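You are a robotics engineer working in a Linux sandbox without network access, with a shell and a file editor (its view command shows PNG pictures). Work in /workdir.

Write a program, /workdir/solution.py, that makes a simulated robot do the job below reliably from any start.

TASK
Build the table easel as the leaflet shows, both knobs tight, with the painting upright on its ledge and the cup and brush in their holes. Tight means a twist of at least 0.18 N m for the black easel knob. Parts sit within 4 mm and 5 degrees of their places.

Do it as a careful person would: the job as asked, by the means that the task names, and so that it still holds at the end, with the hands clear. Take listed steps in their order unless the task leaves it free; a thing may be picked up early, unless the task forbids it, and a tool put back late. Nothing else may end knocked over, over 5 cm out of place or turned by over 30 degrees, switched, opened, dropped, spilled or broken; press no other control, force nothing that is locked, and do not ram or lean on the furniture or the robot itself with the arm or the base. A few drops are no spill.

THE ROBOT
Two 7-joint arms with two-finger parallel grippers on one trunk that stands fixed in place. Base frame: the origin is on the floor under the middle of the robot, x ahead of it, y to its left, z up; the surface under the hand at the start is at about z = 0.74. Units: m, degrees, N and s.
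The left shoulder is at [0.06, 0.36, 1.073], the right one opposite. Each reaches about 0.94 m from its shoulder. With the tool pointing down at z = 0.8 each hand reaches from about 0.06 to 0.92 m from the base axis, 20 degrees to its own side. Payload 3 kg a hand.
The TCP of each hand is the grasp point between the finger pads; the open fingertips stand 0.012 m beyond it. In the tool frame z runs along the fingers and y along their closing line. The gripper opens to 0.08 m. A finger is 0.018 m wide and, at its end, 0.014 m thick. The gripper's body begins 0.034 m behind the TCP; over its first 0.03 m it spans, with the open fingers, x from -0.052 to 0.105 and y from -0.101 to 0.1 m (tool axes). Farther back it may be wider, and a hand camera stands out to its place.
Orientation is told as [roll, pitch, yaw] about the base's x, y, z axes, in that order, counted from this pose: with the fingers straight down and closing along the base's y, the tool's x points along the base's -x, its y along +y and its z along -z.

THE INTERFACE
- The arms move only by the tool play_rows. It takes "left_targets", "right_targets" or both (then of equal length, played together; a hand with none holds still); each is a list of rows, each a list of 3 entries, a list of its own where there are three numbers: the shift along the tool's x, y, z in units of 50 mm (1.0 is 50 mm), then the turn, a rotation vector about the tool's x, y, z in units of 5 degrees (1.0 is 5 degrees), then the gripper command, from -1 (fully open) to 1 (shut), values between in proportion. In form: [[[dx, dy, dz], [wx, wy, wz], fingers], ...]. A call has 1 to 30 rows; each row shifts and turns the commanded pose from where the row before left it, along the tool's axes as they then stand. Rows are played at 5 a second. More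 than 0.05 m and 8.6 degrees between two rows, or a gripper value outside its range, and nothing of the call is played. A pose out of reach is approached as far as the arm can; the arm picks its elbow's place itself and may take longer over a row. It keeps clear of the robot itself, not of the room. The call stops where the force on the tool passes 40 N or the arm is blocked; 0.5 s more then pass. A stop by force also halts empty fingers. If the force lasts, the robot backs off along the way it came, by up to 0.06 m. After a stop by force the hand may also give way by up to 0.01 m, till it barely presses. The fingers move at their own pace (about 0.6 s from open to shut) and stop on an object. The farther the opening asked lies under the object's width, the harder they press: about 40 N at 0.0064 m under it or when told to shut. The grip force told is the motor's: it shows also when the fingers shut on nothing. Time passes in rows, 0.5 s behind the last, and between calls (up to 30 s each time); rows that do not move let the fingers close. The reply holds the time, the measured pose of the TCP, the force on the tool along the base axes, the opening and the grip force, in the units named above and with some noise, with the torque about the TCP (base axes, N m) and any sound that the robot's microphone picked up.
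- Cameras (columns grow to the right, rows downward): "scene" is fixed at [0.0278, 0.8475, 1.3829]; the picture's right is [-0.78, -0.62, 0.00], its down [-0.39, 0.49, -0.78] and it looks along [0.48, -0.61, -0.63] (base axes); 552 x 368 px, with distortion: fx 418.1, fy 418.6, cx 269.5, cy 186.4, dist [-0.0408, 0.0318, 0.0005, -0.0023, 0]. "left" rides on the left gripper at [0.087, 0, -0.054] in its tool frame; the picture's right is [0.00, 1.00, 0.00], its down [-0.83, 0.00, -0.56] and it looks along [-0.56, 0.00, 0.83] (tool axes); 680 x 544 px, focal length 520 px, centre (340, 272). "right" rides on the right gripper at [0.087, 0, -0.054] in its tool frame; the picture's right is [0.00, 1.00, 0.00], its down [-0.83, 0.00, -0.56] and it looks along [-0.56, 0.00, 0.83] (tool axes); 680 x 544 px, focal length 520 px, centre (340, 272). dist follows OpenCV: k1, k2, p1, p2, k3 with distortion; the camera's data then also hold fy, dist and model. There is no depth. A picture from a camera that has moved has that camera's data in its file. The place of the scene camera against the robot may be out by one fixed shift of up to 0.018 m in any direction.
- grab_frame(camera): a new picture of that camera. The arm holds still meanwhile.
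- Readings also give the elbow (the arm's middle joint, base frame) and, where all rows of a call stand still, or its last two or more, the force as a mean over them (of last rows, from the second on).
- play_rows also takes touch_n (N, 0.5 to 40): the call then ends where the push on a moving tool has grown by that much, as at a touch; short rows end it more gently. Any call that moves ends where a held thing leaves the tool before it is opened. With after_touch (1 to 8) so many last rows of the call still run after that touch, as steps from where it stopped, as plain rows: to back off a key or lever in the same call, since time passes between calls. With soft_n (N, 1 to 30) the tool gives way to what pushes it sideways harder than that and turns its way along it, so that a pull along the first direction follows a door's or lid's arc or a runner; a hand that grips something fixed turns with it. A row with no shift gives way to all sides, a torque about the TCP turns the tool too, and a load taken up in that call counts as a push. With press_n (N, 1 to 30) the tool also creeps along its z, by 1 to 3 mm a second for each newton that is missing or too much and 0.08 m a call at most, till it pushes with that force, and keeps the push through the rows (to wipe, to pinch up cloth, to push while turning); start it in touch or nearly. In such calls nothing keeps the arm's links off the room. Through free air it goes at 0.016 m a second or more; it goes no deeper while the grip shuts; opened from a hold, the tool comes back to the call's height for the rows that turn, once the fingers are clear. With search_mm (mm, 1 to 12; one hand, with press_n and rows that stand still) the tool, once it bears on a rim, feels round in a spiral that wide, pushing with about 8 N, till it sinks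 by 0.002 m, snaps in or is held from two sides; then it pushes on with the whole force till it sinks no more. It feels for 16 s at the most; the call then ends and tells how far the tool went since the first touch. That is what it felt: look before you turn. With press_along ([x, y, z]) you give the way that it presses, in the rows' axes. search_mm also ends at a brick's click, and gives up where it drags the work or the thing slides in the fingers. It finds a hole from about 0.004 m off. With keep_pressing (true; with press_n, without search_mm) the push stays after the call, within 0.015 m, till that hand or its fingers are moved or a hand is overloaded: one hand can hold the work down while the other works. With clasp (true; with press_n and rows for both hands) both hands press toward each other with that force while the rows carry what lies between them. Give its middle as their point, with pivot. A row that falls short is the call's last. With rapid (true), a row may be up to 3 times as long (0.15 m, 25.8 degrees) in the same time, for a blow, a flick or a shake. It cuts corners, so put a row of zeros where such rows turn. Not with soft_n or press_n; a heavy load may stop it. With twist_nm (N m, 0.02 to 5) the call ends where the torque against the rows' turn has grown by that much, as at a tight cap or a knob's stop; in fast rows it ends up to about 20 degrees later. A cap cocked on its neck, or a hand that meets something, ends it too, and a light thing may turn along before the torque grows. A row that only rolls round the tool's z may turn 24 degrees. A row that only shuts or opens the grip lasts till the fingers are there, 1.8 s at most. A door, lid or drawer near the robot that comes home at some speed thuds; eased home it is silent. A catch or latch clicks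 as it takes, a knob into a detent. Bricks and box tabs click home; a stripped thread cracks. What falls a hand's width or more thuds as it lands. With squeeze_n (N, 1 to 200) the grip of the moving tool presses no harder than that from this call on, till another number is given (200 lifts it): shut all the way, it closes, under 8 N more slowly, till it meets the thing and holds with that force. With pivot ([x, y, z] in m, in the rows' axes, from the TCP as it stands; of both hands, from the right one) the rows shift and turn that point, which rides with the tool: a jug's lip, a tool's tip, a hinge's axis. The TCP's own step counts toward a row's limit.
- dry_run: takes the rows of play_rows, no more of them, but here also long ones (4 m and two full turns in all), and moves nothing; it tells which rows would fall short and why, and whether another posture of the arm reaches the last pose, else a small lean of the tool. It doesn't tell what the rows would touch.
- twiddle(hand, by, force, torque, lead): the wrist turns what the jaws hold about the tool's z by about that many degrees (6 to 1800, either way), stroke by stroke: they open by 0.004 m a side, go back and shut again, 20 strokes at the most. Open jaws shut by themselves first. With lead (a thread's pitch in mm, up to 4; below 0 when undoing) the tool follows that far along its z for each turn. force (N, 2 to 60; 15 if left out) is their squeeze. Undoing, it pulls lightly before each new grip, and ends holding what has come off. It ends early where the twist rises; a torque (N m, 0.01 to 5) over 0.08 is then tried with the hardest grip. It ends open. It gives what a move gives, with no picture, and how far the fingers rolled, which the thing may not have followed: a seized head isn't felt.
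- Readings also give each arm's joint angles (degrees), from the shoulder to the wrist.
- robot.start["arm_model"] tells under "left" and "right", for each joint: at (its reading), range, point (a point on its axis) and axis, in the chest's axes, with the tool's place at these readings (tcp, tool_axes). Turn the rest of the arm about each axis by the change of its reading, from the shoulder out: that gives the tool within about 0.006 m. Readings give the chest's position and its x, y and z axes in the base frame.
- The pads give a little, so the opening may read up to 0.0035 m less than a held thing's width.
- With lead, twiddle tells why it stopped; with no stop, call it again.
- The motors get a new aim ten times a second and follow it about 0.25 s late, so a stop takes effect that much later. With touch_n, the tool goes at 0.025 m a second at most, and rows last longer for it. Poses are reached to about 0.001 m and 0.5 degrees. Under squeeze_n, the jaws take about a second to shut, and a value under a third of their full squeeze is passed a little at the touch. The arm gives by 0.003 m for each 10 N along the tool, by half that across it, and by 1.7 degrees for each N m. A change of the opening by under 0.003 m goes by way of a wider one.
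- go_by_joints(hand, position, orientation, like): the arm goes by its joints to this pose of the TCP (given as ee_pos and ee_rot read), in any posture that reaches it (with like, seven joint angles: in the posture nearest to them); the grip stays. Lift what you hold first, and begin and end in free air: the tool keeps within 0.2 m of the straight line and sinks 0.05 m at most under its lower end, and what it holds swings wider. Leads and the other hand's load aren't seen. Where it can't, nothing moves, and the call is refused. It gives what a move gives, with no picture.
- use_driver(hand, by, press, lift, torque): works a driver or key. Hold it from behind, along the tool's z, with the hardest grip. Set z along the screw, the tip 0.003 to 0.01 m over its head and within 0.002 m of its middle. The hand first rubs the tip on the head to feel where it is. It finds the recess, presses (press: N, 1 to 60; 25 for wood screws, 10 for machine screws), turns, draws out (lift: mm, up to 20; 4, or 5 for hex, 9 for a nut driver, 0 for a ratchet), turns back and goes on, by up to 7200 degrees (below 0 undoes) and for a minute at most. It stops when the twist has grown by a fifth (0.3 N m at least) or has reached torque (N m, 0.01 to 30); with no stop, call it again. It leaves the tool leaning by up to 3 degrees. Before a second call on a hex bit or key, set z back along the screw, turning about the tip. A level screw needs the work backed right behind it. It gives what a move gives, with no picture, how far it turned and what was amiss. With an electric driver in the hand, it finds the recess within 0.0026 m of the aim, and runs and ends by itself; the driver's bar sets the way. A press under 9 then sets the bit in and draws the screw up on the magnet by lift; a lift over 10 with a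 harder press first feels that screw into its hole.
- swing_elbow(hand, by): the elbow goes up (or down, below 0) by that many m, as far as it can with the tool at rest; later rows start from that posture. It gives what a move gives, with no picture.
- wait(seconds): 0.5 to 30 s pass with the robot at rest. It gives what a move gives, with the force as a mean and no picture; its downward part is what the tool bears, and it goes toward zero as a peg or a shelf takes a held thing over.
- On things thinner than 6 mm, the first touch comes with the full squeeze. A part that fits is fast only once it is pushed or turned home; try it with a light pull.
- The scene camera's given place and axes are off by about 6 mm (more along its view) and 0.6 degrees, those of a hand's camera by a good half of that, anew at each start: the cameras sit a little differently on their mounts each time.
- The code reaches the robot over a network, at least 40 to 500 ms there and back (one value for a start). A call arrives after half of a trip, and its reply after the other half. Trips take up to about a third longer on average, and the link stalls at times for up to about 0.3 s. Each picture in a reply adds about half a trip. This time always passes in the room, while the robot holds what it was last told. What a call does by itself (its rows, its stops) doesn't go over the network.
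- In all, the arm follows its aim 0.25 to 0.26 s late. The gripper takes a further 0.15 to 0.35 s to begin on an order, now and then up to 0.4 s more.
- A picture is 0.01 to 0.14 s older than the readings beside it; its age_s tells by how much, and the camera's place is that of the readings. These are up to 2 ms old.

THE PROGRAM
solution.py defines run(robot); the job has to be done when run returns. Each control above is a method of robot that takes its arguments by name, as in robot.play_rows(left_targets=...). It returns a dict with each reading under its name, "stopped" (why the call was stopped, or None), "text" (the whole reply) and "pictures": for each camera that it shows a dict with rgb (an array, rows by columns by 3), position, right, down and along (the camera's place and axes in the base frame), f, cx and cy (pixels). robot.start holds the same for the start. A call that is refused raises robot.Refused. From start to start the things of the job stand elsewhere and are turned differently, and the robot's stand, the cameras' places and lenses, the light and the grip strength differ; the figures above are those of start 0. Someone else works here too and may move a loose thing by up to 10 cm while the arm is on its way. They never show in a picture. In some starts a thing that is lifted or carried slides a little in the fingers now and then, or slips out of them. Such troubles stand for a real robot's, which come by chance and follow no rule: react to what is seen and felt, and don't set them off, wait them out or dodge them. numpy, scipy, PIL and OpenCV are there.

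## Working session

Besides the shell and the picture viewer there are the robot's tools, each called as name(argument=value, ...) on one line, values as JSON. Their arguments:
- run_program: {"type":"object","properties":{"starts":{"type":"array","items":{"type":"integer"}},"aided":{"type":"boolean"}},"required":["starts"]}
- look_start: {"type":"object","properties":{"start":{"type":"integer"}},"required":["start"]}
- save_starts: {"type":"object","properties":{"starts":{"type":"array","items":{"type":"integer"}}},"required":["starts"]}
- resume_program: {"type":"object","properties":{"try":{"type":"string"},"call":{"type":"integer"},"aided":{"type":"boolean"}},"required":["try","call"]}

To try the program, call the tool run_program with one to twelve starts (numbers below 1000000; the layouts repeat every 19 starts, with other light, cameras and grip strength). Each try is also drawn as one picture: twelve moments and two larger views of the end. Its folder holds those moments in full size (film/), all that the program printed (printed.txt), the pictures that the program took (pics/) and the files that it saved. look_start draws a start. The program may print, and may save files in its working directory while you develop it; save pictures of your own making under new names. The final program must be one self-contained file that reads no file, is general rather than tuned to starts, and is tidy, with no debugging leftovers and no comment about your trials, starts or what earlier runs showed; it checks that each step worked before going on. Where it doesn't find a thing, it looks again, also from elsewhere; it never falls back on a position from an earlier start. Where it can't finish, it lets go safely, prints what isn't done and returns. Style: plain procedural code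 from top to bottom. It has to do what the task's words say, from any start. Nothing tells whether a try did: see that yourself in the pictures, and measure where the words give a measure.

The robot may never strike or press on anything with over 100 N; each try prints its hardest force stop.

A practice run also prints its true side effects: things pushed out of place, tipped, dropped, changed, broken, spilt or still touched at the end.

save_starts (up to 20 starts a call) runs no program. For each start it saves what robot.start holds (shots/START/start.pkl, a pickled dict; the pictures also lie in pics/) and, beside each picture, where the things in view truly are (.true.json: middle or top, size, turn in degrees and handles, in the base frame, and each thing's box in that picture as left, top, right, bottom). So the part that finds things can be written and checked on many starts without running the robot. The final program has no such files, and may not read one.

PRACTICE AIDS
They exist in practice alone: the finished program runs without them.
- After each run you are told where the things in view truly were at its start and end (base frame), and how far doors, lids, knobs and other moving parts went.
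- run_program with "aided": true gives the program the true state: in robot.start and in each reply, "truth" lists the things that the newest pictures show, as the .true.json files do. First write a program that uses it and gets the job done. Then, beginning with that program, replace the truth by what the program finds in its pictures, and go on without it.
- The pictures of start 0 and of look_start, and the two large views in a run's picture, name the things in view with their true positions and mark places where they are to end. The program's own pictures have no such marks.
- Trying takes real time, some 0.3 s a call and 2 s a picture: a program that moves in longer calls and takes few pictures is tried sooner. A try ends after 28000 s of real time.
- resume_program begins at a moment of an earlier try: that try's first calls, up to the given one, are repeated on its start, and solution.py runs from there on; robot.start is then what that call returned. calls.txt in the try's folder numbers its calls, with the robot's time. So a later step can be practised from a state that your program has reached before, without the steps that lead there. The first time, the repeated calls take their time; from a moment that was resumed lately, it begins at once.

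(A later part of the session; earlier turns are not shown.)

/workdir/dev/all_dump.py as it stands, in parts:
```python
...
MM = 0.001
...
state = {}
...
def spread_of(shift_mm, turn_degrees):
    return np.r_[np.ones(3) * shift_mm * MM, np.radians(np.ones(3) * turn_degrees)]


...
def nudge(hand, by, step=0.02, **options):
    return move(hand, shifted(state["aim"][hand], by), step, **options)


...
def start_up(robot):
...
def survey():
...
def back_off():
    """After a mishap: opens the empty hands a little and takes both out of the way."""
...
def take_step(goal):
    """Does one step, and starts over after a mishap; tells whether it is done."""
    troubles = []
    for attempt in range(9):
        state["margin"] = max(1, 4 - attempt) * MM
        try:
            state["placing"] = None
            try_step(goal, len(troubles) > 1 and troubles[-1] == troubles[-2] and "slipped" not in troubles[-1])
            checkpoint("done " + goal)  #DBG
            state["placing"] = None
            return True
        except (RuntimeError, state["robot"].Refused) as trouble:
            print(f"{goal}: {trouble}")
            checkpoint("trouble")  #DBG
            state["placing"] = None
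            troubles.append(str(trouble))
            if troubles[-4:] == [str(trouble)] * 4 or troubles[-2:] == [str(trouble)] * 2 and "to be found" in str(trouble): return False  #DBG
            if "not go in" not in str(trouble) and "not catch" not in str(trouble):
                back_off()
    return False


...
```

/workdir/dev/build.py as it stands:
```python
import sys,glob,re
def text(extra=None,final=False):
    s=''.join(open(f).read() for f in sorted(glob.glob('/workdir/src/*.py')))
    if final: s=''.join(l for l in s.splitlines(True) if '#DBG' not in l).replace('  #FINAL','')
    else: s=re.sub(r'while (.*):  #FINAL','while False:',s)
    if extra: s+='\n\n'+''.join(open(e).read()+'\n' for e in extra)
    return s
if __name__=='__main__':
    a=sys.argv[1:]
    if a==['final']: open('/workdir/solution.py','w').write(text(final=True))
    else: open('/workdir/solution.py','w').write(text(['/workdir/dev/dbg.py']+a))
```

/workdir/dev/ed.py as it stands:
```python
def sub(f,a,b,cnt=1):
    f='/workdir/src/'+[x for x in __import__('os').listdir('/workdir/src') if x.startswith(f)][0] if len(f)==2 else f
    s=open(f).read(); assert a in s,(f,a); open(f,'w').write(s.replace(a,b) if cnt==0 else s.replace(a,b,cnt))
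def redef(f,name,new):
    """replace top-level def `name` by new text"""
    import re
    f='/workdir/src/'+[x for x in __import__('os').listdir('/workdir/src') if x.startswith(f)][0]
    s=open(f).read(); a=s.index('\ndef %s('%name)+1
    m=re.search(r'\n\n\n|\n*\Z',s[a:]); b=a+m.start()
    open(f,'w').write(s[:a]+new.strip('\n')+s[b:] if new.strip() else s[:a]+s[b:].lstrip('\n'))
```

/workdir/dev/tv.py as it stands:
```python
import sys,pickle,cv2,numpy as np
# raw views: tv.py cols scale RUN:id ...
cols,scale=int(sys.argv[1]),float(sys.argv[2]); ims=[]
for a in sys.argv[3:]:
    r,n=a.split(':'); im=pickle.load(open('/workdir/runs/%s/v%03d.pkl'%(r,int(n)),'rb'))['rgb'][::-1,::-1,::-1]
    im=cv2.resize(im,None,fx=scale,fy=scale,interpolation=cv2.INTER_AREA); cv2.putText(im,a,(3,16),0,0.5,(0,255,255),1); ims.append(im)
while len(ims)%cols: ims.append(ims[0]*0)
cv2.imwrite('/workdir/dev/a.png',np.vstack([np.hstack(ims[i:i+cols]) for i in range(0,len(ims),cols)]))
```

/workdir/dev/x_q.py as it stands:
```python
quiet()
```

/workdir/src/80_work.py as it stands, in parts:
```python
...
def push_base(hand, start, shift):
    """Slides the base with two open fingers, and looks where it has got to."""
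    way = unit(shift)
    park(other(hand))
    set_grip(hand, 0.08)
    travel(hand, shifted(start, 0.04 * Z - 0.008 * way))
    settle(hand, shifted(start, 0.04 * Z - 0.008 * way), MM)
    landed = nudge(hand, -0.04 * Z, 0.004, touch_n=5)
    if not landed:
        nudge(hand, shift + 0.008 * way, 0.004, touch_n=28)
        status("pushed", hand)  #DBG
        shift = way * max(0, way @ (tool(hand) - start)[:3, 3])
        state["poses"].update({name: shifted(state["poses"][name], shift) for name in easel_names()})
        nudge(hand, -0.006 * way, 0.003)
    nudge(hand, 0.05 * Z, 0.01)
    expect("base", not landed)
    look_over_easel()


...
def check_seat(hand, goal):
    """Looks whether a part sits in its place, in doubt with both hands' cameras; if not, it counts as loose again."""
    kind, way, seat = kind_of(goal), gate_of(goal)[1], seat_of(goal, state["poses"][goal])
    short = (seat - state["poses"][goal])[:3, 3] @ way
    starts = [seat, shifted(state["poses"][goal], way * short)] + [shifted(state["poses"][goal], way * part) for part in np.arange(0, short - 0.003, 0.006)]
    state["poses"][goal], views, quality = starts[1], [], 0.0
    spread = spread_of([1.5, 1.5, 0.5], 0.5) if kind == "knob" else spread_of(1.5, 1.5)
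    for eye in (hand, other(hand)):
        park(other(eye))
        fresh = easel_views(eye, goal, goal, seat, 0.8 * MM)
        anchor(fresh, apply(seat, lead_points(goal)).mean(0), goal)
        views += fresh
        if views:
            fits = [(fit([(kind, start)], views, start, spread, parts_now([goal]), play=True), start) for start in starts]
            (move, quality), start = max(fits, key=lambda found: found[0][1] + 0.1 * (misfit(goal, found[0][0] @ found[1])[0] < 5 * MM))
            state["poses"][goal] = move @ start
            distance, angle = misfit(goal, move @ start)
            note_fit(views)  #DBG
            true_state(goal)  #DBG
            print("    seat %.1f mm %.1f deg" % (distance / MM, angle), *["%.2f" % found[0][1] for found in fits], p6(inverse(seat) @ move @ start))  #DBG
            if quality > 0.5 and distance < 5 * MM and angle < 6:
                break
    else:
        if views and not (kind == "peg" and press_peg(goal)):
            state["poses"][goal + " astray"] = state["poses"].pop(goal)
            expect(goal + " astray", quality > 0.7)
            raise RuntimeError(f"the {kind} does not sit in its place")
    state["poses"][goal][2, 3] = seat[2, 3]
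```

```bash
cd /workdir; export OMP_NUM_THREADS=1 OPENBLAS_NUM_THREADS=1; cat > dev/e1.py <<'E'
from ed import *
sub('80','''    spread = spread_of([1.5, 1.5, 0.5], 0.5) if kind == "knob" else spread_of(1.5, 1.5)
''','''    spread = spread_of([1.5, 1.5, 0.5], 0.5) if kind == "knob" else spread_of(1.5, 1.5)
    farthest, steepest = (7 * MM, 2.2 if state["attempt"] < 4 else 6) if kind == "brush" else (5 * MM, 6)
''')
sub('80','''distance < 5 * MM and angle < 6:''','''distance < farthest and angle < steepest:''')
sub('90','''        state["margin"] = max(1, 4 - attempt) * MM
        try:
            state["placing"] = None
''','''        state.update(attempt=attempt, margin=max(1, 4 - attempt) * MM, placing=None)
        try:
''')
E
cd dev; python3 e1.py; cd ..; grep -n -B3 -A12 "  push " runs/050_start78/dev.txt | cut -c1-200 | head -60; grep -n -i "force" runs/050_start78/log.txt | grep -v "changed by as much" | head; grep -h "    pushed  " runs/04[5-9]_start*/dev.txt runs/050_start*/dev.txt | cut -c1-120
```

```text
7-    swing 40 -> 4 [ 0.28 -0.8  -0.51 -0.06  0.1   0.2 ]
8-    mounts [ 2.23  1.63 -4.2  -0.16  0.02  0.26] [-0.19 -0.97  5.31 -0.15  0.4   0.16] [451.68 136.44 740.     0.    -0.01  -5.35]
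9-== call 63 survey t=105 cpu=21 real=188 rss=217
10:  push right [29.87 -2.8   0.  ] []
11-    pushed  F [-1.72  0.14  0.8 ] T [0.01 0.01 0.08] w80.0 STOP
12-    anchor 17 0.97 0.99 [-0.35  0.2   0.17] [-0.09 -0.28 -0.44  0.03 -0.    0.  ]
13-    anchor 18 0.97 0.98 [-0.35  0.2   0.17] [ 0.04  0.3  -0.06 -0.1  -0.18 -0.04]
14-    anchor 19 0.97 0.95 [-0.35  0.2   0.17] [ 0.04 -0.18 -0.33  0.04 -0.4   0.03]
15:  push right [29.88 -2.71  0.  ] []
16-    pushed  F [ 0.42 -0.16  0.3 ] T [-0.01 -0.01  0.01] w80.0 STOP
17-    swing 57 -> 3 [-0.11 -0.33 -0.1   0.    0.   -0.  ]
18-    anchor 20 0.97 0.98 [-0.2   1.24  0.09] [ 0.19 -0.76 -0.36  0.03 -0.02  0.03]
19-    anchor 21 0.97 0.98 [-0.2   1.24  0.09] [-0.14 -0.29  0.05 -0.09 -0.18 -0.05]
20-    anchor 22 0.97 0.95 [-0.2   1.24  0.09] [-0.11  0.82 -0.56  0.18 -0.38  0.01]
21:  push right [29.88 -2.66  0.  ] []
22-    pushed  F [-0.91  0.12 -0.7 ] T [-0.01 -0.02 -0.01] w80.0 STOP
23-    anchor 23 0.98 0.97 [-0.05  0.19  0.29] [-0.07 -0.07 -0.45  0.05 -0.01 -0.01]
24-    anchor 24 0.98 0.99 [-0.05  0.19  0.29] [ 0.05  0.03 -0.21 -0.07 -0.21 -0.07]
25-    anchor 25 0.98 0.96 [-0.05  0.19  0.29] [ 0.1  -0.1  -0.53  0.05 -0.38  0.07]
26-== call 134 done base t=248 cpu=38 real=403 rss=217
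27-    view 26 48 doubt 0.60
28-    swing 21 -> 4 [ 3.06  0.64  0.2  -0.02  0.1  -0.01]
29-    view 27 47 doubt 0.19
30-    look_at upright 2 0.99 [-0.03  0.07 -0.99  0.5  -0.39  0.09]
31-  plan 8.2 upright 2 left [  8.   0. 178. 180.  60.   0.] relay drop 0
32-    last look 0.94 [ 0.37  0.1  -0.05]
33-    pick upright 2 width 23.6 [ 0.61  0.27 -0.11  0.22  0.04  0.08] dz 0.7 5.5 0.0
108:73 play_rows {'right_targets': 10, 'touch_n': 28} -> stopped in row 7 (right hand): the force on the tool passed its limit at 40 N (the readings are from after the stop); the commanded pose is now the measured one
145:96 play_rows {'right_targets': 10, 'touch_n': 28} -> stopped in row 7 (right hand): the force on the tool passed its limit at 40 N (the readings are from after the stop); the commanded pose is now the measured one
186:121 play_rows {'right_targets': 10, 'touch_n': 28} -> stopped in row 9 (right hand): the force on the tool passed its limit at 40 N (the readings are from after the stop); the commanded pose is now the measured one
1729:1040 twiddle {'hand': 'right', 'by': 1800, 'lead': 1.2, 'torque': 0.35, 'force': 40} -> the twist at the wrist rose to the torque asked for
1731:1041 twiddle {'hand': 'right', 'by': 1800, 'lead': 1.2, 'torque': 0.35, 'force': 40} -> the twist at the wrist rose to the torque asked for
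1882:1127 twiddle {'hand': 'right', 'by': 1800, 'lead': 1.2, 'torque': 0.35, 'force': 40} -> the twist at the wrist rose to the torque asked for
1884:1128 twiddle {'hand': 'right', 'by': 1800, 'lead': 1.2, 'torque': 0.35, 'force': 40} -> the twist at the wrist rose to the torque asked for
    pushed  F [0.04 8.6  3.5 ] T [ 0.02  0.02 -0.12] w79.8 
    pushed  F [-0.15  9.66  2.1 ] T [-0.02 -0.05  0.  ] w80.1 
    pushed  F [2.21 8.22 2.  ] T [ 0.01  0.05 -0.11] w79.8 
    pushed  F [0.74 7.87 3.1 ] T [ 0.02  0.03 -0.01] w79.8 
    pushed  F [0.82 9.16 1.9 ] T [ 0.03  0.03 -0.15] w79.8 
    pushed  F [-0.03  9.87  2.6 ] T [ 0.03 -0.12  0.18] w80.0 
    pushed  F [-8.03  2.12  2.4 ] T [-0.03  0.03 -0.15] w79.9 
    pushed  F [-1.16  8.68  4.  ] T [ 0.05 -0.02 -0.04] w80.2 
    pushed  F [ 8.54 -3.63  6.9 ] T [ 0.26 -0.08 -0.02] w79.9 
    pushed  F [ 0.51 10.2   3.2 ] T [ 0.01  0.06 -0.07] w79.8 
    pushed  F [ 7.42  1.08 -0.5 ] T [0.01 0.07 0.18] w79.9 
    pushed  F [ 1.94 -8.63  3.4 ] T [0.04 0.09 0.19] w80.0 
    pushed  F [-1.16  6.81  1.4 ] T [0.03 0.03 0.13] w79.8 
    pushed  F [-6.98  0.91  2.5 ] T [ 0.01  0.01 -0.08] w80.0 
    pushed  F [-0.69  8.08  2.  ] T [ 0.   -0.04  0.02] w79.9 
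    pushed  F [1.88 7.85 3.2 ] T [-0.01 -0.02 -0.01] w79.9 
    pushed  F [2.24 8.62 1.7 ] T [ 0.03 -0.05 -0.06] w79.8 
    pushed  F [1.19 9.91 5.9 ] T [ 0.26 -0.19 -0.13] w80.1 
    pushed  F [8.4  0.08 2.3 ] T [-0.08  0.    0.18] w80.0 
    pushed  F [-1.72  0.14  0.8 ] T [0.01 0.01 0.08] w80.0 STOP
    pushed  F [ 0.42 -0.16  0.3 ] T [-0.01 -0.01  0.01] w80.0 STOP
    pushed  F [-0.91  0.12 -0.7 ] T [-0.01 -0.02 -0.01] w80.0 STOP
    pushed  F [0.19 9.03 4.6 ] T [-0.   -0.02  0.03] w79.9 
    pushed  F [ 2.14  8.73 -1.  ] T [-0.03  0.01 -0.08] w80.2 
    pushed  F [-7.2   0.35  2.1 ] T [ 0.01  0.02 -0.  ] w79.9 
    pushed  F [0.83 9.38 1.8 ] T [ 0.02  0.08 -0.18] w79.9 
    pushed  F [2.15 8.21 1.7 ] T [ 0.01  0.01 -0.08] w79.7 
    pushed  F [-8.62  1.23  1.9 ] T [-0.06  0.01 -0.16] w80.0 
    pushed  F [-0.94  7.81  3.  ] T [ 0.   -0.06  0.06] w79.8 
    pushed  F [-8.38  2.07  2.  ] T [ 0.   -0.   -0.08] w80.0 
```

```bash
cd /workdir; awk '/^6[6-9] /{p=1} /^77 /{p=0} p' runs/050_start78/log.txt | cut -c1-200; awk '/^9[4-8] /{p=1} /^99 /{p=0} p' runs/050_start78/log.txt | cut -c1-200;  awk '/^119 /{p=1} /^123 /{p=0} p' runs/050_start78/log.txt | cut -c1-200; awk '/^## 73$/{p=1} /^## 74/{p=0} p' runs/050_start78/texts.txt | cut -c1-250; cat runs/050_start78/survey.txt; grep -A2 "  push " runs/0*_start{2,21,40,59}/dev.txt | cut -c1-160; cd dev;  python3 tv.py 3 0.8 050_start78:17 050_start78:18 050_start78:19
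```

```text
66 go_by_joints {'hand': 'left', 'position': [0.34, 0.68, 1.2], 'orientation': [0.0, 0.0, 0.0], 'like': [-23.12725549427292, -26.337315585454693, -20.78914592084496, 124.51309909931474, -9.19489520425
    left [ 340.1  679.3 1199.9] [-0.1, 0.2, 0.1] F[0.2, 0.8, 0.3] T[-0.01, -0.02, 0.02] w80.1 g0 q[-22.8, -26.4, -21.0, 124.5, -9.3, 80.7, -40.1]
67 play_rows {'right_targets': 1} -> None
    right [ 340.  -679.9 1199.9] [0.1, -0.1, 0.0] F[-0.5, -0.2, -0.3] T[-0.01, 0.0, 0.03] w80.0 g0 q[-23.1, -26.5, -20.8, 124.7, -9.1, 80.4, -40.5]
68 dry right every row is in reach
69 play_rows {'right_targets': 30} -> None
    right [316.  149.3 849.1] [0.0, -0.2, 174.8] F[0.1, -0.8, 0.5] T[0.06, 0.0, -0.01] w80.0 g0 q[42.5, 25.0, 20.4, 122.6, -14.7, 34.7, -101.5]
70 play_rows {'right_targets': 1} -> None
    right [316.6 150.5 806.5] [-0.1, -0.2, 174.8] F[-0.9, 0.2, 0.5] T[0.02, 0.01, 0.0] w80.0 g0 q[44.0, 30.6, 18.3, 121.5, -18.0, 30.4, -99.2]
71 play_rows {'right_targets': 1} -> None
    right [316.7 148.6 805.7] [-0.1, -0.2, 174.8] F[1.0, 0.4, -0.2] T[0.02, -0.02, 0.01] w80.0 g0 q[43.9, 30.6, 18.2, 121.9, -18.1, 30.1, -99.2]
72 play_rows {'right_targets': 11, 'touch_n': 5} -> None
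    right [317.2 148.6 765.6] [0.0, -0.2, 174.7] F[0.5, -0.3, -1.1] T[-0.01, -0.01, -0.04] w80.0 g0 q[45.6, 36.0, 15.9, 120.2, -20.8, 26.4, -97.3]
73 play_rows {'right_targets': 10, 'touch_n': 28} -> stopped in row 7 (right hand): the force on the tool passed its limit at 40 N (the readings are from after the stop); the commanded pose is now the
    right [331.9 147.4 767.1] [0.0, -0.2, 174.8] F[-1.7, 0.3, 0.8] T[0.01, 0.01, 0.08] w80.0 g0 q[44.2, 36.4, 16.1, 119.1, -20.8, 27.2, -98.9]
74 play_rows {'right_targets': 3} -> None
    right [325.  148.4 766.1] [-0.1, -0.2, 174.8] F[-0.1, -0.4, 0.0] T[0.02, 0.01, -0.01] w80.0 g0 q[44.8, 36.3, 16.1, 119.5, -20.9, 26.8, -98.0]
75 play_rows {'right_targets': 6} -> None
    right [325.5 147.7 816.4] [-0.1, -0.2, 174.8] F[-0.7, 0.3, 0.0] T[0.0, 0.04, 0.01] w80.0 g0 q[41.9, 29.7, 19.6, 121.4, -18.2, 31.7, -100.0]
76 dry right every row is in reach
94 play_rows {'right_targets': 1} -> None
    right [323.4 148.8 805.5] [0.0, 0.0, -5.2] F[0.8, -0.5, -0.4] T[0.01, 0.02, 0.0] w80.0 g0 q[-63.6, -48.3, 125.9, 117.4, 57.3, 46.0, 31.7]
95 play_rows {'right_targets': 11, 'touch_n': 5} -> None
    right [323.5 148.4 766. ] [0.0, 0.0, -5.2] F[1.2, 0.5, -0.1] T[0.01, 0.02, -0.02] w80.0 g0 q[-66.7, -52.4, 130.1, 115.5, 61.4, 43.6, 29.6]
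96 play_rows {'right_targets': 10, 'touch_n': 28} -> stopped in row 7 (right hand): the force on the tool passed its limit at 40 N (the readings are from after the stop); the commanded pose is now the
    right [340.3 148.5 766.1] [-0.1, 0.1, -5.1] F[0.4, -0.2, 0.3] T[-0.01, -0.01, 0.01] w80.0 g0 q[-68.7, -53.4, 130.0, 113.8, 61.2, 44.7, 28.6]
97 play_rows {'right_targets': 2} -> None
    right [334.6 148.3 767.1] [-0.1, 0.2, -5.1] F[-0.2, 1.1, -0.1] T[-0.04, -0.02, 0.01] w80.0 g0 q[-68.0, -53.0, 129.9, 114.4, 61.2, 44.5, 28.9]
98 play_rows {'right_targets': 6} -> None
    right [333.9 148.8 816.4] [0.0, 0.2, -5.1] F[-0.6, -0.6, 0.6] T[0.01, 0.01, 0.02] w80.0 g0 q[-63.8, -48.3, 124.2, 116.5, 56.7, 47.9, 31.2]
119 play_rows {'right_targets': 1} -> None
    right [332.3 148.1 805.7] [0.0, 0.2, 174.9] F[0.8, -0.5, -0.3] T[0.0, 0.0, 0.0] w80.0 g0 q[43.3, 31.2, 17.6, 120.5, -18.3, 30.7, -100.5]
120 play_rows {'right_targets': 11, 'touch_n': 5} -> None
    right [332.1 148.3 765.7] [0.0, 0.2, 174.9] F[-0.3, 0.0, -0.2] T[-0.01, 0.0, -0.02] w80.0 g0 q[45.0, 36.6, 15.5, 118.8, -20.9, 27.1, -98.6]
121 play_rows {'right_targets': 10, 'touch_n': 28} -> stopped in row 9 (right hand): the force on the tool passed its limit at 40 N (the readings are from after the stop); the commanded pose is now th
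    right [354.8 147.3 766.4] [0.0, -0.3, 175.2] F[-0.9, 0.2, -0.7] T[-0.01, -0.02, -0.01] w80.0 g0 q[42.5, 37.7, 16.2, 116.6, -20.4, 28.5, -101.6]
122 play_rows {'right_targets': 2} -> None
    right [349.  148.3 766.8] [0.0, -0.2, 175.2] F[-0.1, -0.2, 0.6] T[0.01, -0.02, 0.03] w80.0 g0 q[42.9, 37.5, 16.2, 117.0, -20.6, 28.2, -100.9]
## 73
clock: 135.0
left_ee_pos: [0.3402, 0.6792, 1.1998]
left_ee_rot: [-0.1, 0.2, 0.1]
left_wrist_force: [0.0, 0.2, 0.4]
left_wrist_torque: [0.0, 0.01, 0.0]
left_grip_width: 0.0801
left_gripper_force: 0.0
left_joint angles: [-22.9, -26.4, -20.9, 124.5, -9.3, 80.6, -40.1]
left_elbow: [-0.0162, 0.3598, 1.388]
right_ee_pos: [0.3319, 0.1474, 0.7671]
right_ee_rot: [0.0, -0.2, 174.8]
right_wrist_force: [-1.7, 0.3, 0.8]
right_wrist_torque: [0.01, 0.01, 0.08]
right_grip_width: 0.08
right_gripper_force: 0.0
right_joint angles: [44.2, 36.4, 16.1, 119.1, -20.8, 27.2, -98.9]
right_elbow: [0.2245, -0.1709, 1.2825]
right joints allow a turn about the tool's z of: [270.0, -130.0]
chest position: [-0.0001, -0.0002, 1.073]
chest axes: [[1.0, 0.0, 0.0], [0.0, 1.0, 0.0], [0.0, 0.0, 1.0]]
stops so far: 1, the hardest at 40 N
stopped in row 7 (right hand): the force on the tool passed its limit at 40 N (the readings are from after the stop); the commanded pose is now the measured one
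base [451.68 136.44 740.     0.    -0.01  -5.35]
small_tray [ 434.89 -159.08  740.2     0.03    0.03  -89.87]
long_tray [424.67 441.24 740.53   0.03   0.12 -89.93]
leaflet [ 672.83  133.14  746.49   -1.38    0.07 -104.82]
ledge [ 424.52  411.15  752.76   -0.76    0.01 -179.93]
rail [342.39 335.77 751.57   0.3    1.38 166.56]
upright 1 [319.4  500.63 762.56  87.23 -89.48  92.8 ]
upright 2 [319.44 552.67 762.98 130.22 -89.76  49.78]
slat 1 [ 475.12 -114.76  745.75   -0.56   -0.07   89.95]
slat 2 [ 519.97 -113.38  745.62   -0.27   -0.12   90.03]
slat 3 [ 429.93 -113.76  746.01   -0.49    0.13   89.94]
painting [ 569.5  -113.13  745.84   -0.2     0.21  -89.85]
brace 1 [ 432.27 -273.81  760.56    0.09   -0.1   -90.23]
brace 2 [ 432.18 -228.97  760.63    0.14   -0.18  -89.83]
peg 1 [374.29 -74.08 753.41 179.65  89.88  89.9 ]
peg 2 [ 374.1  -154.01  753.55   -0.47   89.98   86.78]
brush [ 559.9  -258.74  746.02   -0.11   -0.01   -0.  ]
cup [ 595.42 -333.65  740.24   -0.05   -0.26   -0.  ]
knob 1 [292.62 132.18 740.36  -1.1    1.63  -0.02]
knob 2 [486.44  -5.15 743.64 -22.     1.25  -0.47]grep: runs/0*_start21/dev.txt: No such file or directory
```

View /workdir/dev/a.png

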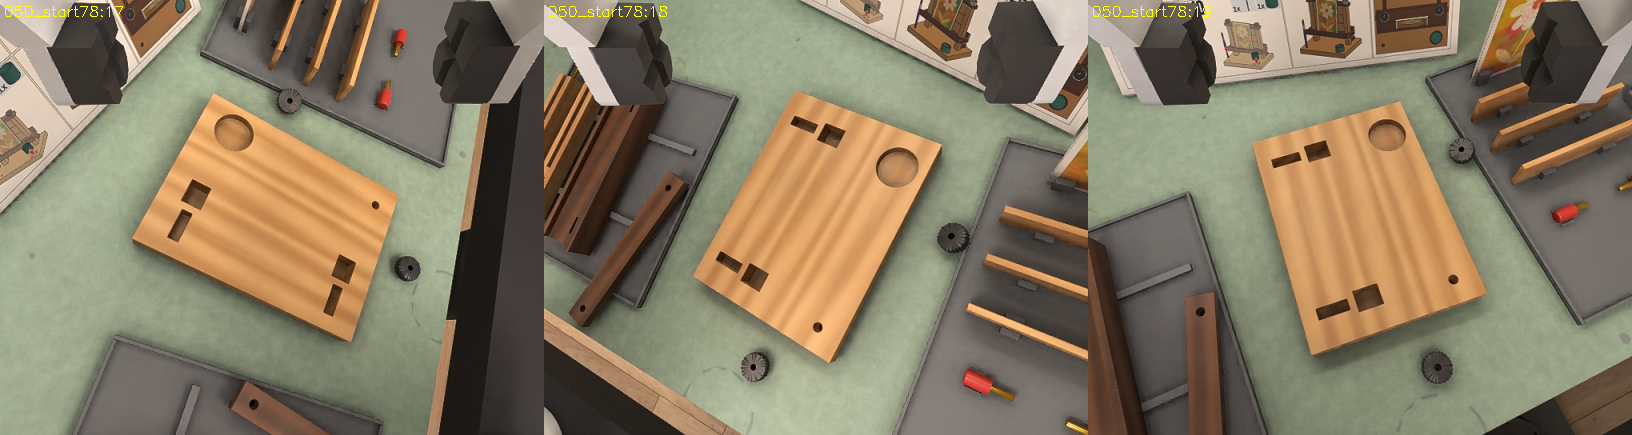

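```bash
cd /workdir; cat > dev/e1.py <<'E'
from ed import *
sub('80','''        nudge(hand, shift + 0.008 * way, 0.004, touch_n=28)''','''        nudge(hand, shift + 0.008 * way + 0.003 * Z, 0.004, touch_n=22)''')
sub('80','''    """Slides the base with two open fingers, and looks where it has got to."""''','''    """Slides the base with two open fingers, which rise a little lest they wedge it down, and looks where it has got to."""''')
E
cd dev; python3 e1.py; cd ..; cat > dev/x_t.py <<'E'
def run(robot):
    start_up(robot)
    survey()
    take_step("base")
    for k in range(3):
        if not take_step("brush placed"): break
        if k<2: state["poses"]["brush placed astray"]=state["poses"].pop("brush placed")
    back_off()
E
python3 dev/build.py dev/x_t.py dev/x_q.py
```

```text
(no output)
```

run_program(starts=[78,84,76,88], aided=true)

```text
start 78: the program ran to its end; ended at 620 s after 372 calls; force stops 0; side effects: none; picture: runs/051_start78/film.png
truly, at the start (base frame, m): easel base middle [0.452, 0.136, 0.753], turned -5.0 degrees; easel upright middle [0.428, 0.552, 0.762], turned 9.0 degrees; easel brace middle [0.455, -0.23, 0.77], turned -90.0 degrees; red ledge peg middle [0.374, -0.074, 0.753], turned 0.0 degrees; easel upright middle [0.428, 0.5, 0.762], turned 9.0 degrees; easel brace middle [0.455, -0.275, 0.77], turned -90.0 degrees; red ledge peg middle [0.374, -0.156, 0.753], turned -180.0 degrees; easel ledge middle [0.425, 0.423, 0.769], turned -180.0 degrees; easel slat middle [0.43, -0.115, 0.765], turned -90.0 degrees; easel slat middle [0.475, -0.115, 0.765], turned -90.0 degrees; easel slat middle [0.52, -0.115, 0.765], turned -90.0 degrees; easel top rail middle [0.343, 0.335, 0.757], turned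 167.0 degrees; flower painting middle [0.57, -0.115, 0.821], turned -90.0 degrees; teal dipper middle [0.596, -0.335, 0.757], turned -106.0 degrees; purple brush middle [0.56, -0.26, 0.823], turned -90.0 degrees; black easel knob middle [0.487, -0.003, 0.75], turned 11.0 degrees
truly, at the end (base frame, m): easel base middle [0.472, 0.135, 0.753], turned -5.0 degrees; easel upright middle [0.428, 0.552, 0.762], turned 9.0 degrees; easel brace middle [0.455, -0.23, 0.77], turned -90.0 degrees; red ledge peg middle [0.374, -0.074, 0.753], turned 0.0 degrees; easel upright middle [0.428, 0.5, 0.762], turned 9.0 degrees; easel brace middle [0.455, -0.275, 0.77], turned -90.0 degrees; easel ledge middle [0.425, 0.423, 0.769], turned -180.0 degrees; easel slat middle [0.43, -0.115, 0.765], turned -90.0 degrees; easel slat middle [0.475, -0.115, 0.765], turned -90.0 degrees; easel slat middle [0.52, -0.115, 0.765], turned -90.0 degrees; easel top rail middle [0.343, 0.335, 0.757], turned 167.0 degrees; flower painting middle [0.57, -0.115, 0.821], turned -90.0 degrees; teal dipper middle [0.596, -0.335, 0.757], turned -106.0 degrees; purple brush middle [0.373, 0.081, 0.823], turned -65.0 degrees; black easel knob middle [0.487, -0.003, 0.75], turned 11.0 degrees; black easel knob middle [0.293, 0.132, 0.747], turned -156.0 degrees

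start 84: the program ran to its end; ended at 439 s after 284 calls; force stops 0; side effects: none; picture: runs/051_start84/film.png
truly, at the start (base frame, m): easel base middle [0.489, 0.207, 0.753], turned 5.0 degrees; easel upright middle [0.526, 0.648, 0.762], turned 5.0 degrees; easel brace middle [0.555, -0.13, 0.77], turned -90.0 degrees; red ledge peg middle [0.474, 0.026, 0.753], turned 0.0 degrees; easel upright middle [0.524, 0.596, 0.762], turned 5.0 degrees; easel brace middle [0.555, -0.175, 0.77], turned -90.0 degrees; red ledge peg middle [0.474, -0.056, 0.753], turned -180.0 degrees; easel ledge middle [0.447, 0.512, 0.769], turned 168.0 degrees; easel slat middle [0.53, -0.015, 0.765], turned -90.0 degrees; easel slat middle [0.575, -0.015, 0.765], turned -90.0 degrees; easel slat middle [0.62, -0.015, 0.765], turned -90.0 degrees; easel top rail middle [0.512, 0.428, 0.758], turned -3.0 degrees; flower painting middle [0.67, -0.015, 0.821], turned -90.0 degrees; teal dipper middle [0.537, -0.261, 0.757], turned 37.0 degrees; purple brush middle [0.66, -0.16, 0.823], turned -90.0 degrees; black easel knob middle [0.418, -0.216, 0.75], turned -127.0 degrees
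truly, at the end (base frame, m): easel base middle [0.507, 0.209, 0.753], turned 5.0 degrees; easel upright middle [0.526, 0.648, 0.762], turned 5.0 degrees; easel brace middle [0.555, -0.13, 0.77], turned -90.0 degrees; red ledge peg middle [0.474, 0.026, 0.753], turned 0.0 degrees; easel upright middle [0.524, 0.596, 0.762], turned 5.0 degrees; easel brace middle [0.555, -0.175, 0.77], turned -90.0 degrees; red ledge peg middle [0.474, -0.056, 0.753], turned -180.0 degrees; easel ledge middle [0.447, 0.512, 0.769], turned 168.0 degrees; easel slat middle [0.53, -0.015, 0.765], turned -90.0 degrees; easel slat middle [0.575, -0.015, 0.765], turned -90.0 degrees; easel slat middle [0.62, -0.015, 0.765], turned -90.0 degrees; easel top rail middle [0.512, 0.428, 0.758], turned -3.0 degrees; flower painting middle [0.67, -0.015, 0.821], turned -90.0 degrees; teal dipper middle [0.537, -0.261, 0.757], turned 37.0 degrees; purple brush middle [0.419, 0.14, 0.823], turned 21.0 degrees; black easel knob middle [0.418, -0.216, 0.75], turned -126.0 degrees

start 76: the program ran to its end; ended at 676 s after 387 calls; force stops 0; side effects: none; picture: runs/051_start76/film.png
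truly, at the start (base frame, m): easel base middle [0.592, 0.234, 0.753], turned -89.0 degrees; easel upright middle [0.518, 0.648, 0.762], turned -1.0 degrees; easel brace middle [0.555, -0.13, 0.77], turned -90.0 degrees; red ledge peg middle [0.474, 0.026, 0.753], turned 0.0 degrees; easel upright middle [0.515, 0.596, 0.762], turned -1.0 degrees; easel brace middle [0.555, -0.175, 0.77], turned -90.0 degrees; red ledge peg middle [0.474, -0.056, 0.753], turned -180.0 degrees; easel ledge middle [0.607, 0.501, 0.768], turned -178.0 degrees; easel slat middle [0.53, -0.015, 0.765], turned -90.0 degrees; easel slat middle [0.575, -0.015, 0.765], turned -90.0 degrees; easel slat middle [0.62, -0.015, 0.765], turned -90.0 degrees; easel top rail middle [0.503, 0.428, 0.758], turned -3.0 degrees; flower painting middle [0.67, -0.015, 0.821], turned -90.0 degrees; teal dipper middle [0.466, -0.174, 0.763], turned -108.0 degrees; purple brush middle [0.66, -0.16, 0.823], turned -90.0 degrees; black easel knob middle [0.344, -0.06, 0.747], turned 90.0 degrees
truly, at the end (base frame, m): easel base middle [0.588, 0.254, 0.753], turned -89.0 degrees; easel upright middle [0.518, 0.648, 0.762], turned -1.0 degrees; easel brace middle [0.555, -0.13, 0.77], turned -90.0 degrees; red ledge peg middle [0.474, 0.026, 0.753], turned 0.0 degrees; easel upright middle [0.515, 0.596, 0.762], turned -1.0 degrees; easel brace middle [0.555, -0.175, 0.77], turned -90.0 degrees; red ledge peg middle [0.474, -0.056, 0.753], turned -180.0 degrees; easel ledge middle [0.607, 0.501, 0.768], turned -178.0 degrees; easel slat middle [0.53, -0.015, 0.765], turned -90.0 degrees; easel slat middle [0.575, -0.015, 0.765], turned -90.0 degrees; easel slat middle [0.62, -0.015, 0.765], turned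 -90.0 degrees; easel top rail middle [0.503, 0.428, 0.758], turned -3.0 degrees; flower painting middle [0.67, -0.015, 0.821], turned -90.0 degrees; teal dipper middle [0.466, -0.174, 0.763], turned -108.0 degrees; purple brush middle [0.526, 0.349, 0.823], turned -74.0 degrees; black easel knob middle [0.344, -0.06, 0.747], turned 90.0 degrees

start 88: the program ran to its end; ended at 534 s after 341 calls; force stops 0; side effects: none; picture: runs/051_start88/film.png
truly, at the start (base frame, m): easel base middle [0.538, 0.189, 0.753], turned -97.0 degrees; easel upright middle [0.497, 0.608, 0.762], turned 8.0 degrees; easel brace middle [0.505, -0.18, 0.77], turned -90.0 degrees; red ledge peg middle [0.424, -0.024, 0.753], turned 0.0 degrees; easel upright middle [0.501, 0.556, 0.762], turned 8.0 degrees; easel brace middle [0.505, -0.225, 0.77], turned -90.0 degrees; red ledge peg middle [0.424, -0.106, 0.753], turned -180.0 degrees; easel ledge middle [0.476, 0.426, 0.769], turned 34.0 degrees; easel slat middle [0.48, -0.065, 0.765], turned -90.0 degrees; easel slat middle [0.525, -0.065, 0.765], turned -90.0 degrees; easel slat middle [0.57, -0.065, 0.765], turned -90.0 degrees; easel top rail middle [0.367, 0.177, 0.746], turned -112.0 degrees; flower painting middle [0.62, -0.065, 0.821], turned -90.0 degrees; teal dipper middle [0.798, -0.076, 0.757], turned -31.0 degrees; purple brush middle [0.61, -0.21, 0.823], turned -90.0 degrees; black easel knob middle [0.383, -0.223, 0.753], turned 39.0 degrees
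truly, at the end (base frame, m): easel base middle [0.511, 0.197, 0.753], turned -97.0 degrees; easel upright middle [0.497, 0.608, 0.762], turned 8.0 degrees; easel brace middle [0.505, -0.18, 0.77], turned -90.0 degrees; red ledge peg middle [0.424, -0.024, 0.753], turned 0.0 degrees; easel upright middle [0.501, 0.556, 0.762], turned 8.0 degrees; red ledge peg middle [0.424, -0.106, 0.753], turned -180.0 degrees; easel ledge middle [0.476, 0.426, 0.769], turned 34.0 degrees; easel slat middle [0.48, -0.065, 0.765], turned -90.0 degrees; easel slat middle [0.525, -0.065, 0.765], turned -90.0 degrees; easel slat middle [0.57, -0.065, 0.765], turned -90.0 degrees; easel top rail middle [0.367, 0.177, 0.746], turned -112.0 degrees; flower painting middle [0.62, -0.065, 0.821], turned -90.0 degrees; purple brush middle [0.461, 0.299, 0.823], turned -172.0 degrees; black easel knob middle [0.383, -0.223, 0.753], turned 39.0 degrees
```

```bash
cd /workdir; for s in 78 84 76 88; do echo "== $s"; grep -E "^[a-zA-Z]|  push |pushed|centred|TRUE brush|seat|touch|stood" runs/051_start$s/dev.txt | cut -c1-150; done
```

```text
== 78
  push right [29.87 -2.77  0.  ] []
    pushed  F [-0.4  -0.04 -0.4 ] T [-0.03  0.01 -0.03] w80.0 STOP
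  push right [29.88 -2.64  0.  ] []
    pushed  F [-0.48 -0.24 -0.8 ] T [-0.01 -0.01  0.04] w80.0 STOP
    touch [ -94.64  -65.     25.56    8.54   -4.61 -150.81] F [-0.79 -0.17  0.2 ] T [-0.    0.04 -0.01] w7.9 STOP
    stood [ -95.35  -60.02   15.99    0.04   -0.11 -150.47] F [ 0.14 -1.59 -1.  ] T [-0.24 -0.01  0.  ] w7.9 
    pushed 5 [ -94.64  -59.98    5.99   -0.06   -0.01 -150.47] F [-0.33 -2.04  4.7 ] T [-0.23  0.02  0.  ] w7.9 
    centred [ -95.01  -62.59    6.11   -0.36    0.49 -150.47] F [1.28 0.31 0.9 ] T [ 0.11 -0.17 -0.01] w7.9 
    TRUE brush placed [ 0.09 -0.51  0.  ] yaw -165.0 tilt 0 base err [ 0.18  1.42 -0.03]
    seat 1.3 mm 0.1 deg 0.79 0.79 [ 0.47 -0.51 -1.29  0.05 -0.11  0.  ]
    touch [ -93.06  -59.51   25.1    -2.74    9.57 -150.22] F [-0.14  0.49  1.  ] T [ 0.   -0.03 -0.03] w7.9 STOP
    stood [ -97.42  -64.12   14.15    0.27   -0.22 -149.67] F [0.22 0.92 0.1 ] T [ 0.11  0.01 -0.  ] w7.9 
    pushed 5 [ -97.3   -64.38    5.25    0.36   -0.42 -149.75] F [ 0.14 -0.39  5.4 ] T [-0.    0.04  0.03] w7.9 
    centred [ -94.44  -61.5     5.25    0.07    0.18 -149.71] F [-0.32 -0.93  3.8 ] T [-0.07  0.12  0.02] w7.9 
    TRUE brush placed [1.73 3.65 0.  ] yaw -105.0 tilt 3 base err [0.64 1.14 0.04]
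    seat 2.9 mm 2.5 deg 0.79 0.78 [-0.15  0.56 -0.81  1.96 -1.54 -0.03]
    TRUE brush placed [1.73 3.65 0.  ] yaw -105.0 tilt 3 base err [-0.03  0.62  0.08]
    seat 3.1 mm 2.5 deg 0.78 0.78 [ 0.15  0.85 -0.75  1.94 -1.5  -0.02]
brush placed: the brush does not sit in its place
    touch [-96.83 -63.46  23.94   2.54   9.48  60.11] F [0.77 0.37 0.1 ] T [ 0.06 -0.02 -0.  ] w8.1 STOP
    stood [-92.71 -59.9   11.11   0.03  -0.22  59.87] F [-0.26 -0.52 -0.2 ] T [-0.01  0.03 -0.03] w8.1 
    pushed 5 [-92.56 -59.57   5.21   0.03  -0.12  59.87] F [-1.11 -1.1   5.2 ] T [-0.12  0.08  0.02] w8.1 
    centred [-95.02 -62.04   5.43   0.03  -0.72  59.87] F [0.81 2.18 2.7 ] T [ 0.23 -0.1  -0.02] w8.1 
    TRUE brush placed [ 0.09 -0.51  0.  ] yaw -105.0 tilt 0 base err [ 0.36  1.34 -0.  ]
    seat 1.2 mm 0.1 deg 0.76 0.76 [-0.16  0.32 -1.17 -0.    0.07  0.  ]
    touch [ -92.66  -60.36   25.09   -2.4     9.6  -150.06] F [-0.96  0.62  0.5 ] T [ 0.04 -0.01  0.04] w7.9 STOP
    stood [ -97.25  -64.19   15.55    0.12   -0.49 -149.73] F [0.4  1.14 0.6 ] T [ 0.08 -0.01  0.01] w7.9 
    pushed 5 [ -96.96  -64.15    4.95    0.21   -0.59 -149.71] F [-0.73  0.34  5.4 ] T [ 0.01  0.07 -0.02] w7.9 
    centred [ -94.69  -61.59    5.15    0.12   -0.09 -149.93] F [-2.11 -1.09  2.6 ] T [-0.2   0.24  0.04] w7.9 
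    TRUE brush placed [ 1.08 -0.42  0.  ] yaw -60.0 tilt 0 base err [0.5  1.02 0.03]
    seat 0.9 mm 0.1 deg 0.77 0.76 [ 0.06  0.52 -0.75 -0.01 -0.06  0.  ]
== 84
  push right [29.87  2.74  0.  ] []
    pushed  F [-0.63 -0.34 -0.4 ] T [0.   0.   0.02] w79.9 STOP
    touch [ -94.19  -58.98   25.26   -2.64    9.42 -150.23] F [ 0.84  0.42 -0.3 ] T [ 0.01 -0.    0.01] w8.3 STOP
    stood [ -98.51  -63.08   11.81   -0.14   -0.07 -150.1 ] F [ 0.63  0.34 -0.8 ] T [ 0.01 -0.11 -0.04] w8.3 
    pushed 5 [ -98.62  -62.62    4.81   -0.14   -0.27 -150.1 ] F [ 0.07 -0.31  5.9 ] T [-0.02 -0.05 -0.01] w8.3 
    centred [ -95.07  -62.02    5.02   -0.14   -0.57 -150.  ] F [-0.79 -0.93  4.5 ] T [-0.09  0.11  0.01] w8.3 
    TRUE brush placed [0.24 0.02 0.  ] yaw -90.0 tilt 0 base err [1.34 0.85 0.23]
    seat 0.6 mm 0.1 deg 0.77 0.77 [ 0.26 -0.18 -0.47 -0.07  0.03 -0.  ]
    touch [-92.26 -61.9   25.07   0.14  -9.94  -0.14] F [0.46 0.66 0.7 ] T [-0.   -0.02  0.01] w8.5 STOP
    stood [-98.7  -61.99  15.86  -0.12  -0.04   0.08] F [0.14 0.39 0.1 ] T [-0.01 -0.03  0.01] w8.5 
    pushed 5 [-98.24 -62.44   5.26  -0.12  -0.04   0.08] F [ 0.27 -0.33  4.8 ] T [-0.05  0.1  -0.02] w8.5 
    centred [-94.69 -62.06   5.16  -0.12  -0.04   0.08] F [ 0.57 -0.35 -0.3 ] T [-0.03  0.01 -0.02] w8.5 
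    TRUE brush placed [ 1.23 -0.06  0.  ] yaw 165.0 tilt 0 base err [1.51 0.87 0.25]
    seat 1.0 mm 0.1 deg 0.78 0.79 [-0.12 -0.89 -0.54 -0.06 -0.02 -0.  ]
    touch [-92.3  -61.98  20.66  -0.2   -9.83  -0.2 ] F [ 0.35 -0.53  0.1 ] T [ 0.04 -0.   -0.01] w8.4 
    stood [-99.47 -61.34   8.48   0.14  -0.13  -0.03] F [ 0.47 -0.34 -0.  ] T [-0.06  0.02  0.01] w8.4 
    pushed 5 [-98.49 -61.04  -1.2    0.14  -0.03  -0.03] F [-0.62 -1.25  5.2 ] T [-0.05  0.12  0.02] w8.4 
    centred [-94.37 -62.43  -1.08   0.27   0.08  -0.07] F [-1.09  0.2   3.3 ] T [ 0.02  0.07 -0.03] w8.4 
    TRUE brush placed [1.32 0.93 0.  ] yaw 16.0 tilt 0 base err [1.81 0.87 0.24]
    seat 0.5 mm 0.1 deg 0.76 0.76 [ 0.25  0.2  -0.52  0.06  0.13  0.  ]
== 76
  push left [-8.5  23.51 -0.  ] []
    pushed  F [8.22 0.97 2.  ] T [-0.01 -0.02  0.19] w80.0 
    touch [ -91.88  -62.41   24.89    2.76    9.63 -164.87] F [ 0.5  -0.11  0.2 ] T [0.   0.03 0.05] w8.0 STOP
    stood [ -98.69  -62.31   14.05   -0.07   -0.46 -165.04] F [-0.21 -0.4   0.4 ] T [-0.03  0.   -0.02] w8.0 
    pushed 5 [ -98.43  -61.81    4.95    0.03   -0.46 -165.02] F [-0.32 -1.09  4.8 ] T [-0.1   0.03 -0.01] w8.0 
    centred [ -94.82  -62.18    5.05   -0.27   -0.66 -164.98] F [-1.19  0.82  2.4 ] T [0.08 0.18 0.02] w8.0 
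    TRUE brush placed [ 0.86 -2.37 -0.  ] yaw 150.0 tilt 3 base err [ 0.75 -0.01 -0.22]
    seat 3.7 mm 2.7 deg 0.76 0.77 [-0.25 -0.63 -0.9  -2.65 -0.16 -0.01]
    TRUE brush placed [ 0.86 -2.37 -0.  ] yaw 150.0 tilt 3 base err [ 0.63 -0.97 -0.14]
    seat 3.1 mm 2.7 deg 0.78 0.78 [-0.36 -0.21 -0.81 -2.7  -0.07  0.  ]
brush placed: the brush does not sit in its place
    touch [-94.76 -59.6   24.83  -0.2   10.06 -89.98] F [0.31 0.5  1.3 ] T [-0.02 -0.01  0.01] w8.0 STOP
    stood [-94.3  -66.    13.06   0.12  -0.54 -90.11] F [ 0.6  -0.11 -0.6 ] T [-0.01 -0.01  0.  ] w8.0 
    pushed 5 [-94.09 -65.52   5.17   0.12  -0.64 -90.11] F [-0.01 -0.7   4.9 ] T [-0.12  0.01  0.02] w8.0 
    centred [-94.92 -61.75   5.15   0.22  -0.34 -90.09] F [ 0.9  -0.31  0.4 ] T [-0.15 -0.1   0.01] w8.0 
    TRUE brush placed [-1.09  0.67 -0.  ] yaw 135.0 tilt 0 base err [ 0.65 -0.04 -0.21]
    seat 1.5 mm 0.2 deg 0.78 0.78 [-0.67 -0.44 -1.16 -0.18 -0.16  0.  ]
    touch [-91.27 -61.44  25.4   -2.74   9.52 165.2 ] F [-0.31 -0.4   0.3 ] T [ 0.05  0.01 -0.  ] w8.8 STOP
    stood [-97.42 -62.69  18.17   0.11   0.19 165.1 ] F [-0.8  -0.09 -0.1 ] T [-0.03  0.08 -0.  ] w8.8 
    pushed 5 [-97.52 -62.57   5.67   0.19   0.1  165.07] F [-0.93 -1.69  7.1 ] T [-0.12  0.04  0.02] w8.8 
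    centred [-94.98 -62.41   5.57   0.41  -0.3  165.17] F [-3.12 -1.05  1.7 ] T [-0.09  0.33  0.01] w8.8 
    TRUE brush placed [-4.08  0.72 -0.  ] yaw -58.999999999999986 tilt 3 base err [ 0.95 -0.16 -0.25]
    seat 4.0 mm 3.0 deg 0.73 0.74 [-0.3   0.18 -0.95 -0.81  2.87 -0.01]
    TRUE brush placed [-4.08  0.72 -0.  ] yaw -58.999999999999986 tilt 3 base err [ 0.52 -0.55 -0.2 ]
    seat 3.8 mm 3.1 deg 0.76 0.76 [-0.25  0.29 -0.67 -0.97  2.99 -0.03]
brush placed: the brush does not sit in its place
    touch [-95.41 -65.77  25.25   9.77   2.29 165.47] F [ 0.5   0.29 -0.1 ] T [ 0.    0.02 -0.02] w8.2 STOP
    stood [-95.48 -60.17  16.22   0.07  -0.01 165.27] F [ 0.29 -0.9   0.7 ] T [-0.14 -0.03  0.02] w8.2 
    pushed 5 [-95.19 -60.32   5.62   0.07  -0.11 165.27] F [ 0.17 -1.8   4.9 ] T [-0.18  0.03 -0.02] w8.2 
    centred [-95.13 -62.83   5.53  -0.33  -0.21 165.27] F [-1.09  0.52 -0.2 ] T [ 0.09  0.06 -0.04] w8.2 
    TRUE brush placed [ 0.91  0.63 -0.  ] yaw 0.0 tilt 0 base err [ 0.65 -0.06 -0.23]
    seat 1.2 mm 0.3 deg 0.78 0.78 [-0.18  0.05 -1.13  0.23 -0.17 -0.  ]
    touch [-98.17 -61.55  24.86  -2.18   9.66 -15.02] F [-0.1 -0.1  0.4] T [-0.01  0.02 -0.02] w8.3 STOP
    stood [-91.67 -61.85  14.64   0.03  -0.53 -15.15] F [ 0.58 -1.01 -0.6 ] T [-0.14 -0.01  0.01] w8.3 
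    pushed 5 [-91.82 -61.65   5.34  -0.06  -0.53 -15.17] F [-0.42 -0.99  4.5 ] T [-0.13 -0.01 -0.03] w8.3 
    centred [-95.32 -62.47   5.04   0.23  -0.13 -15.11] F [ 1.3  -0.02 -0.5 ] T [ 0.01 -0.15 -0.01] w8.3 
    TRUE brush placed [-1.07  1.67 -0.  ] yaw 15.0 tilt 0 base err [ 0.66  0.17 -0.22]
    seat 1.4 mm 0.3 deg 0.72 0.72 [-0.78  0.78 -1.12 -0.22  0.16 -0.  ]
== 88
  push right [-31.52  15.22   0.  ] []
    pushed  F [1.67 7.95 2.2 ] T [ 0.02  0.11 -0.3 ] w79.7 
    touch [-95.01 -64.95  24.67   0.05  10.    90.17] F [1.28 0.26 0.1 ] T [0.03 0.01 0.01] w8.1 STOP
    stood [-94.75 -58.16   9.35  -0.32  -0.3   89.89] F [-0.53  0.24 -0.3 ] T [-0.04  0.02  0.03] w8.1 
    pushed 5 [-95.02 -57.59   5.05  -0.32  -0.3   89.89] F [ 2.05 -0.25  5.2 ] T [-0.05 -0.1   0.01] w8.1 
    centred [-94.87 -62.37   5.05  -0.32  -0.5   89.89] F [0.77 0.3  3.2 ] T [ 0.06 -0.06  0.01] w8.1 
    TRUE brush placed [ 0.85  0.06 -0.  ] yaw -75.0 tilt 0 base err [-0.77  1.36 -0.29]
    seat 1.4 mm 0.6 deg 0.74 0.73 [-0.89  0.18 -1.07  0.46  0.36  0.  ]
    touch [-96.1  -60.67  23.1   -2.33   9.35 -60.07] F [ 0.78 -0.61 -0.2 ] T [-0.09 -0.04 -0.01] w8.6 STOP
    stood [-92.47 -64.13  14.75  -0.13  -0.22 -59.93] F [ 0.12  0.62 -0.6 ] T [ 0.02  0.   -0.01] w8.6 
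    pushed 5 [-92.75 -64.15   6.55  -0.2   -0.12 -59.9 ] F [-1.62 -0.71  3.3 ] T [-0.02  0.06  0.01] w8.6 
    centred [-95.29 -62.02   7.45  -0.13  -0.32 -59.93] F [ 0.4  -0.76  0.6 ] T [-0.09 -0.    0.03] w8.6 
    TRUE brush placed [ 3.32 -3.66 -0.  ] yaw -120.0 tilt 5 base err [-0.6   1.24 -0.22]
    seat 5.2 mm 4.6 deg 0.77 0.81 [-1.02 -0.13 -0.66 -0.73  4.56 -0.04]
    TRUE brush placed [ 3.32 -3.66 -0.  ] yaw -120.0 tilt 5 base err [-0.64  1.13 -0.32]
    seat 5.5 mm 4.7 deg 0.74 0.71 [-0.89 -0.59 -0.58 -1.15  4.56 -0.04]
brush placed: the brush does not sit in its place
    touch [-96.89 -60.21  25.06   2.35  -9.5  119.8 ] F [ 1.04 -0.27 -0.5 ] T [ 0.01  0.   -0.02] w8.4 STOP
    stood [-93.52 -63.71  12.92   0.1   -0.22 119.68] F [ 0.74  0.5  -0.4 ] T [0.01 0.01 0.01] w8.4 
    pushed 5 [-93.66 -63.5    5.12   0.2   -0.12 119.66] F [-0.1  -0.82  4.8 ] T [-0.12 -0.03 -0.  ] w8.4 
    centred [-94.83 -61.88   5.02   0.01   0.18 120.1 ] F [ 0.   -0.81  0.2 ] T [-0.08 -0.05 -0.02] w8.4 
    TRUE brush placed [-0.27  0.93 -0.  ] yaw -90.0 tilt 0 base err [-1.06  1.05 -0.2 ]
    seat 1.3 mm 0.1 deg 0.75 0.74 [ 0.32  0.71 -1.   -0.1   0.03  0.  ]
    touch [-98.41 -61.55  24.56   2.82  -9.44 165.3 ] F [-0.03  0.2  -0.2 ] T [-0.    0.    0.02] w8.1 STOP
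    stood [-92.56 -60.92  16.55   0.03  -0.2  165.24] F [ 0.42 -0.95  0.  ] T [-0.01  0.02 -0.05] w8.1 
    pushed 5 [-92.53 -60.93   4.59   0.1   -0.   165.17] F [-0.3  -1.65  2.5 ] T [-0.06 -0.07 -0.03] w8.1 
    centred [-95.55 -63.39   4.57   0.03  -0.1  165.14] F [-0.62  0.12 -0.1 ] T [0.03 0.   0.03] w8.1 
    TRUE brush placed [-0.15 -0.06 -0.  ] yaw -75.0 tilt 0 base err [-0.65  1.41 -0.14]
    seat 1.4 mm 0.2 deg 0.74 0.74 [ 0.28  0.57 -1.24  0.21  0.05  0.  ]
```

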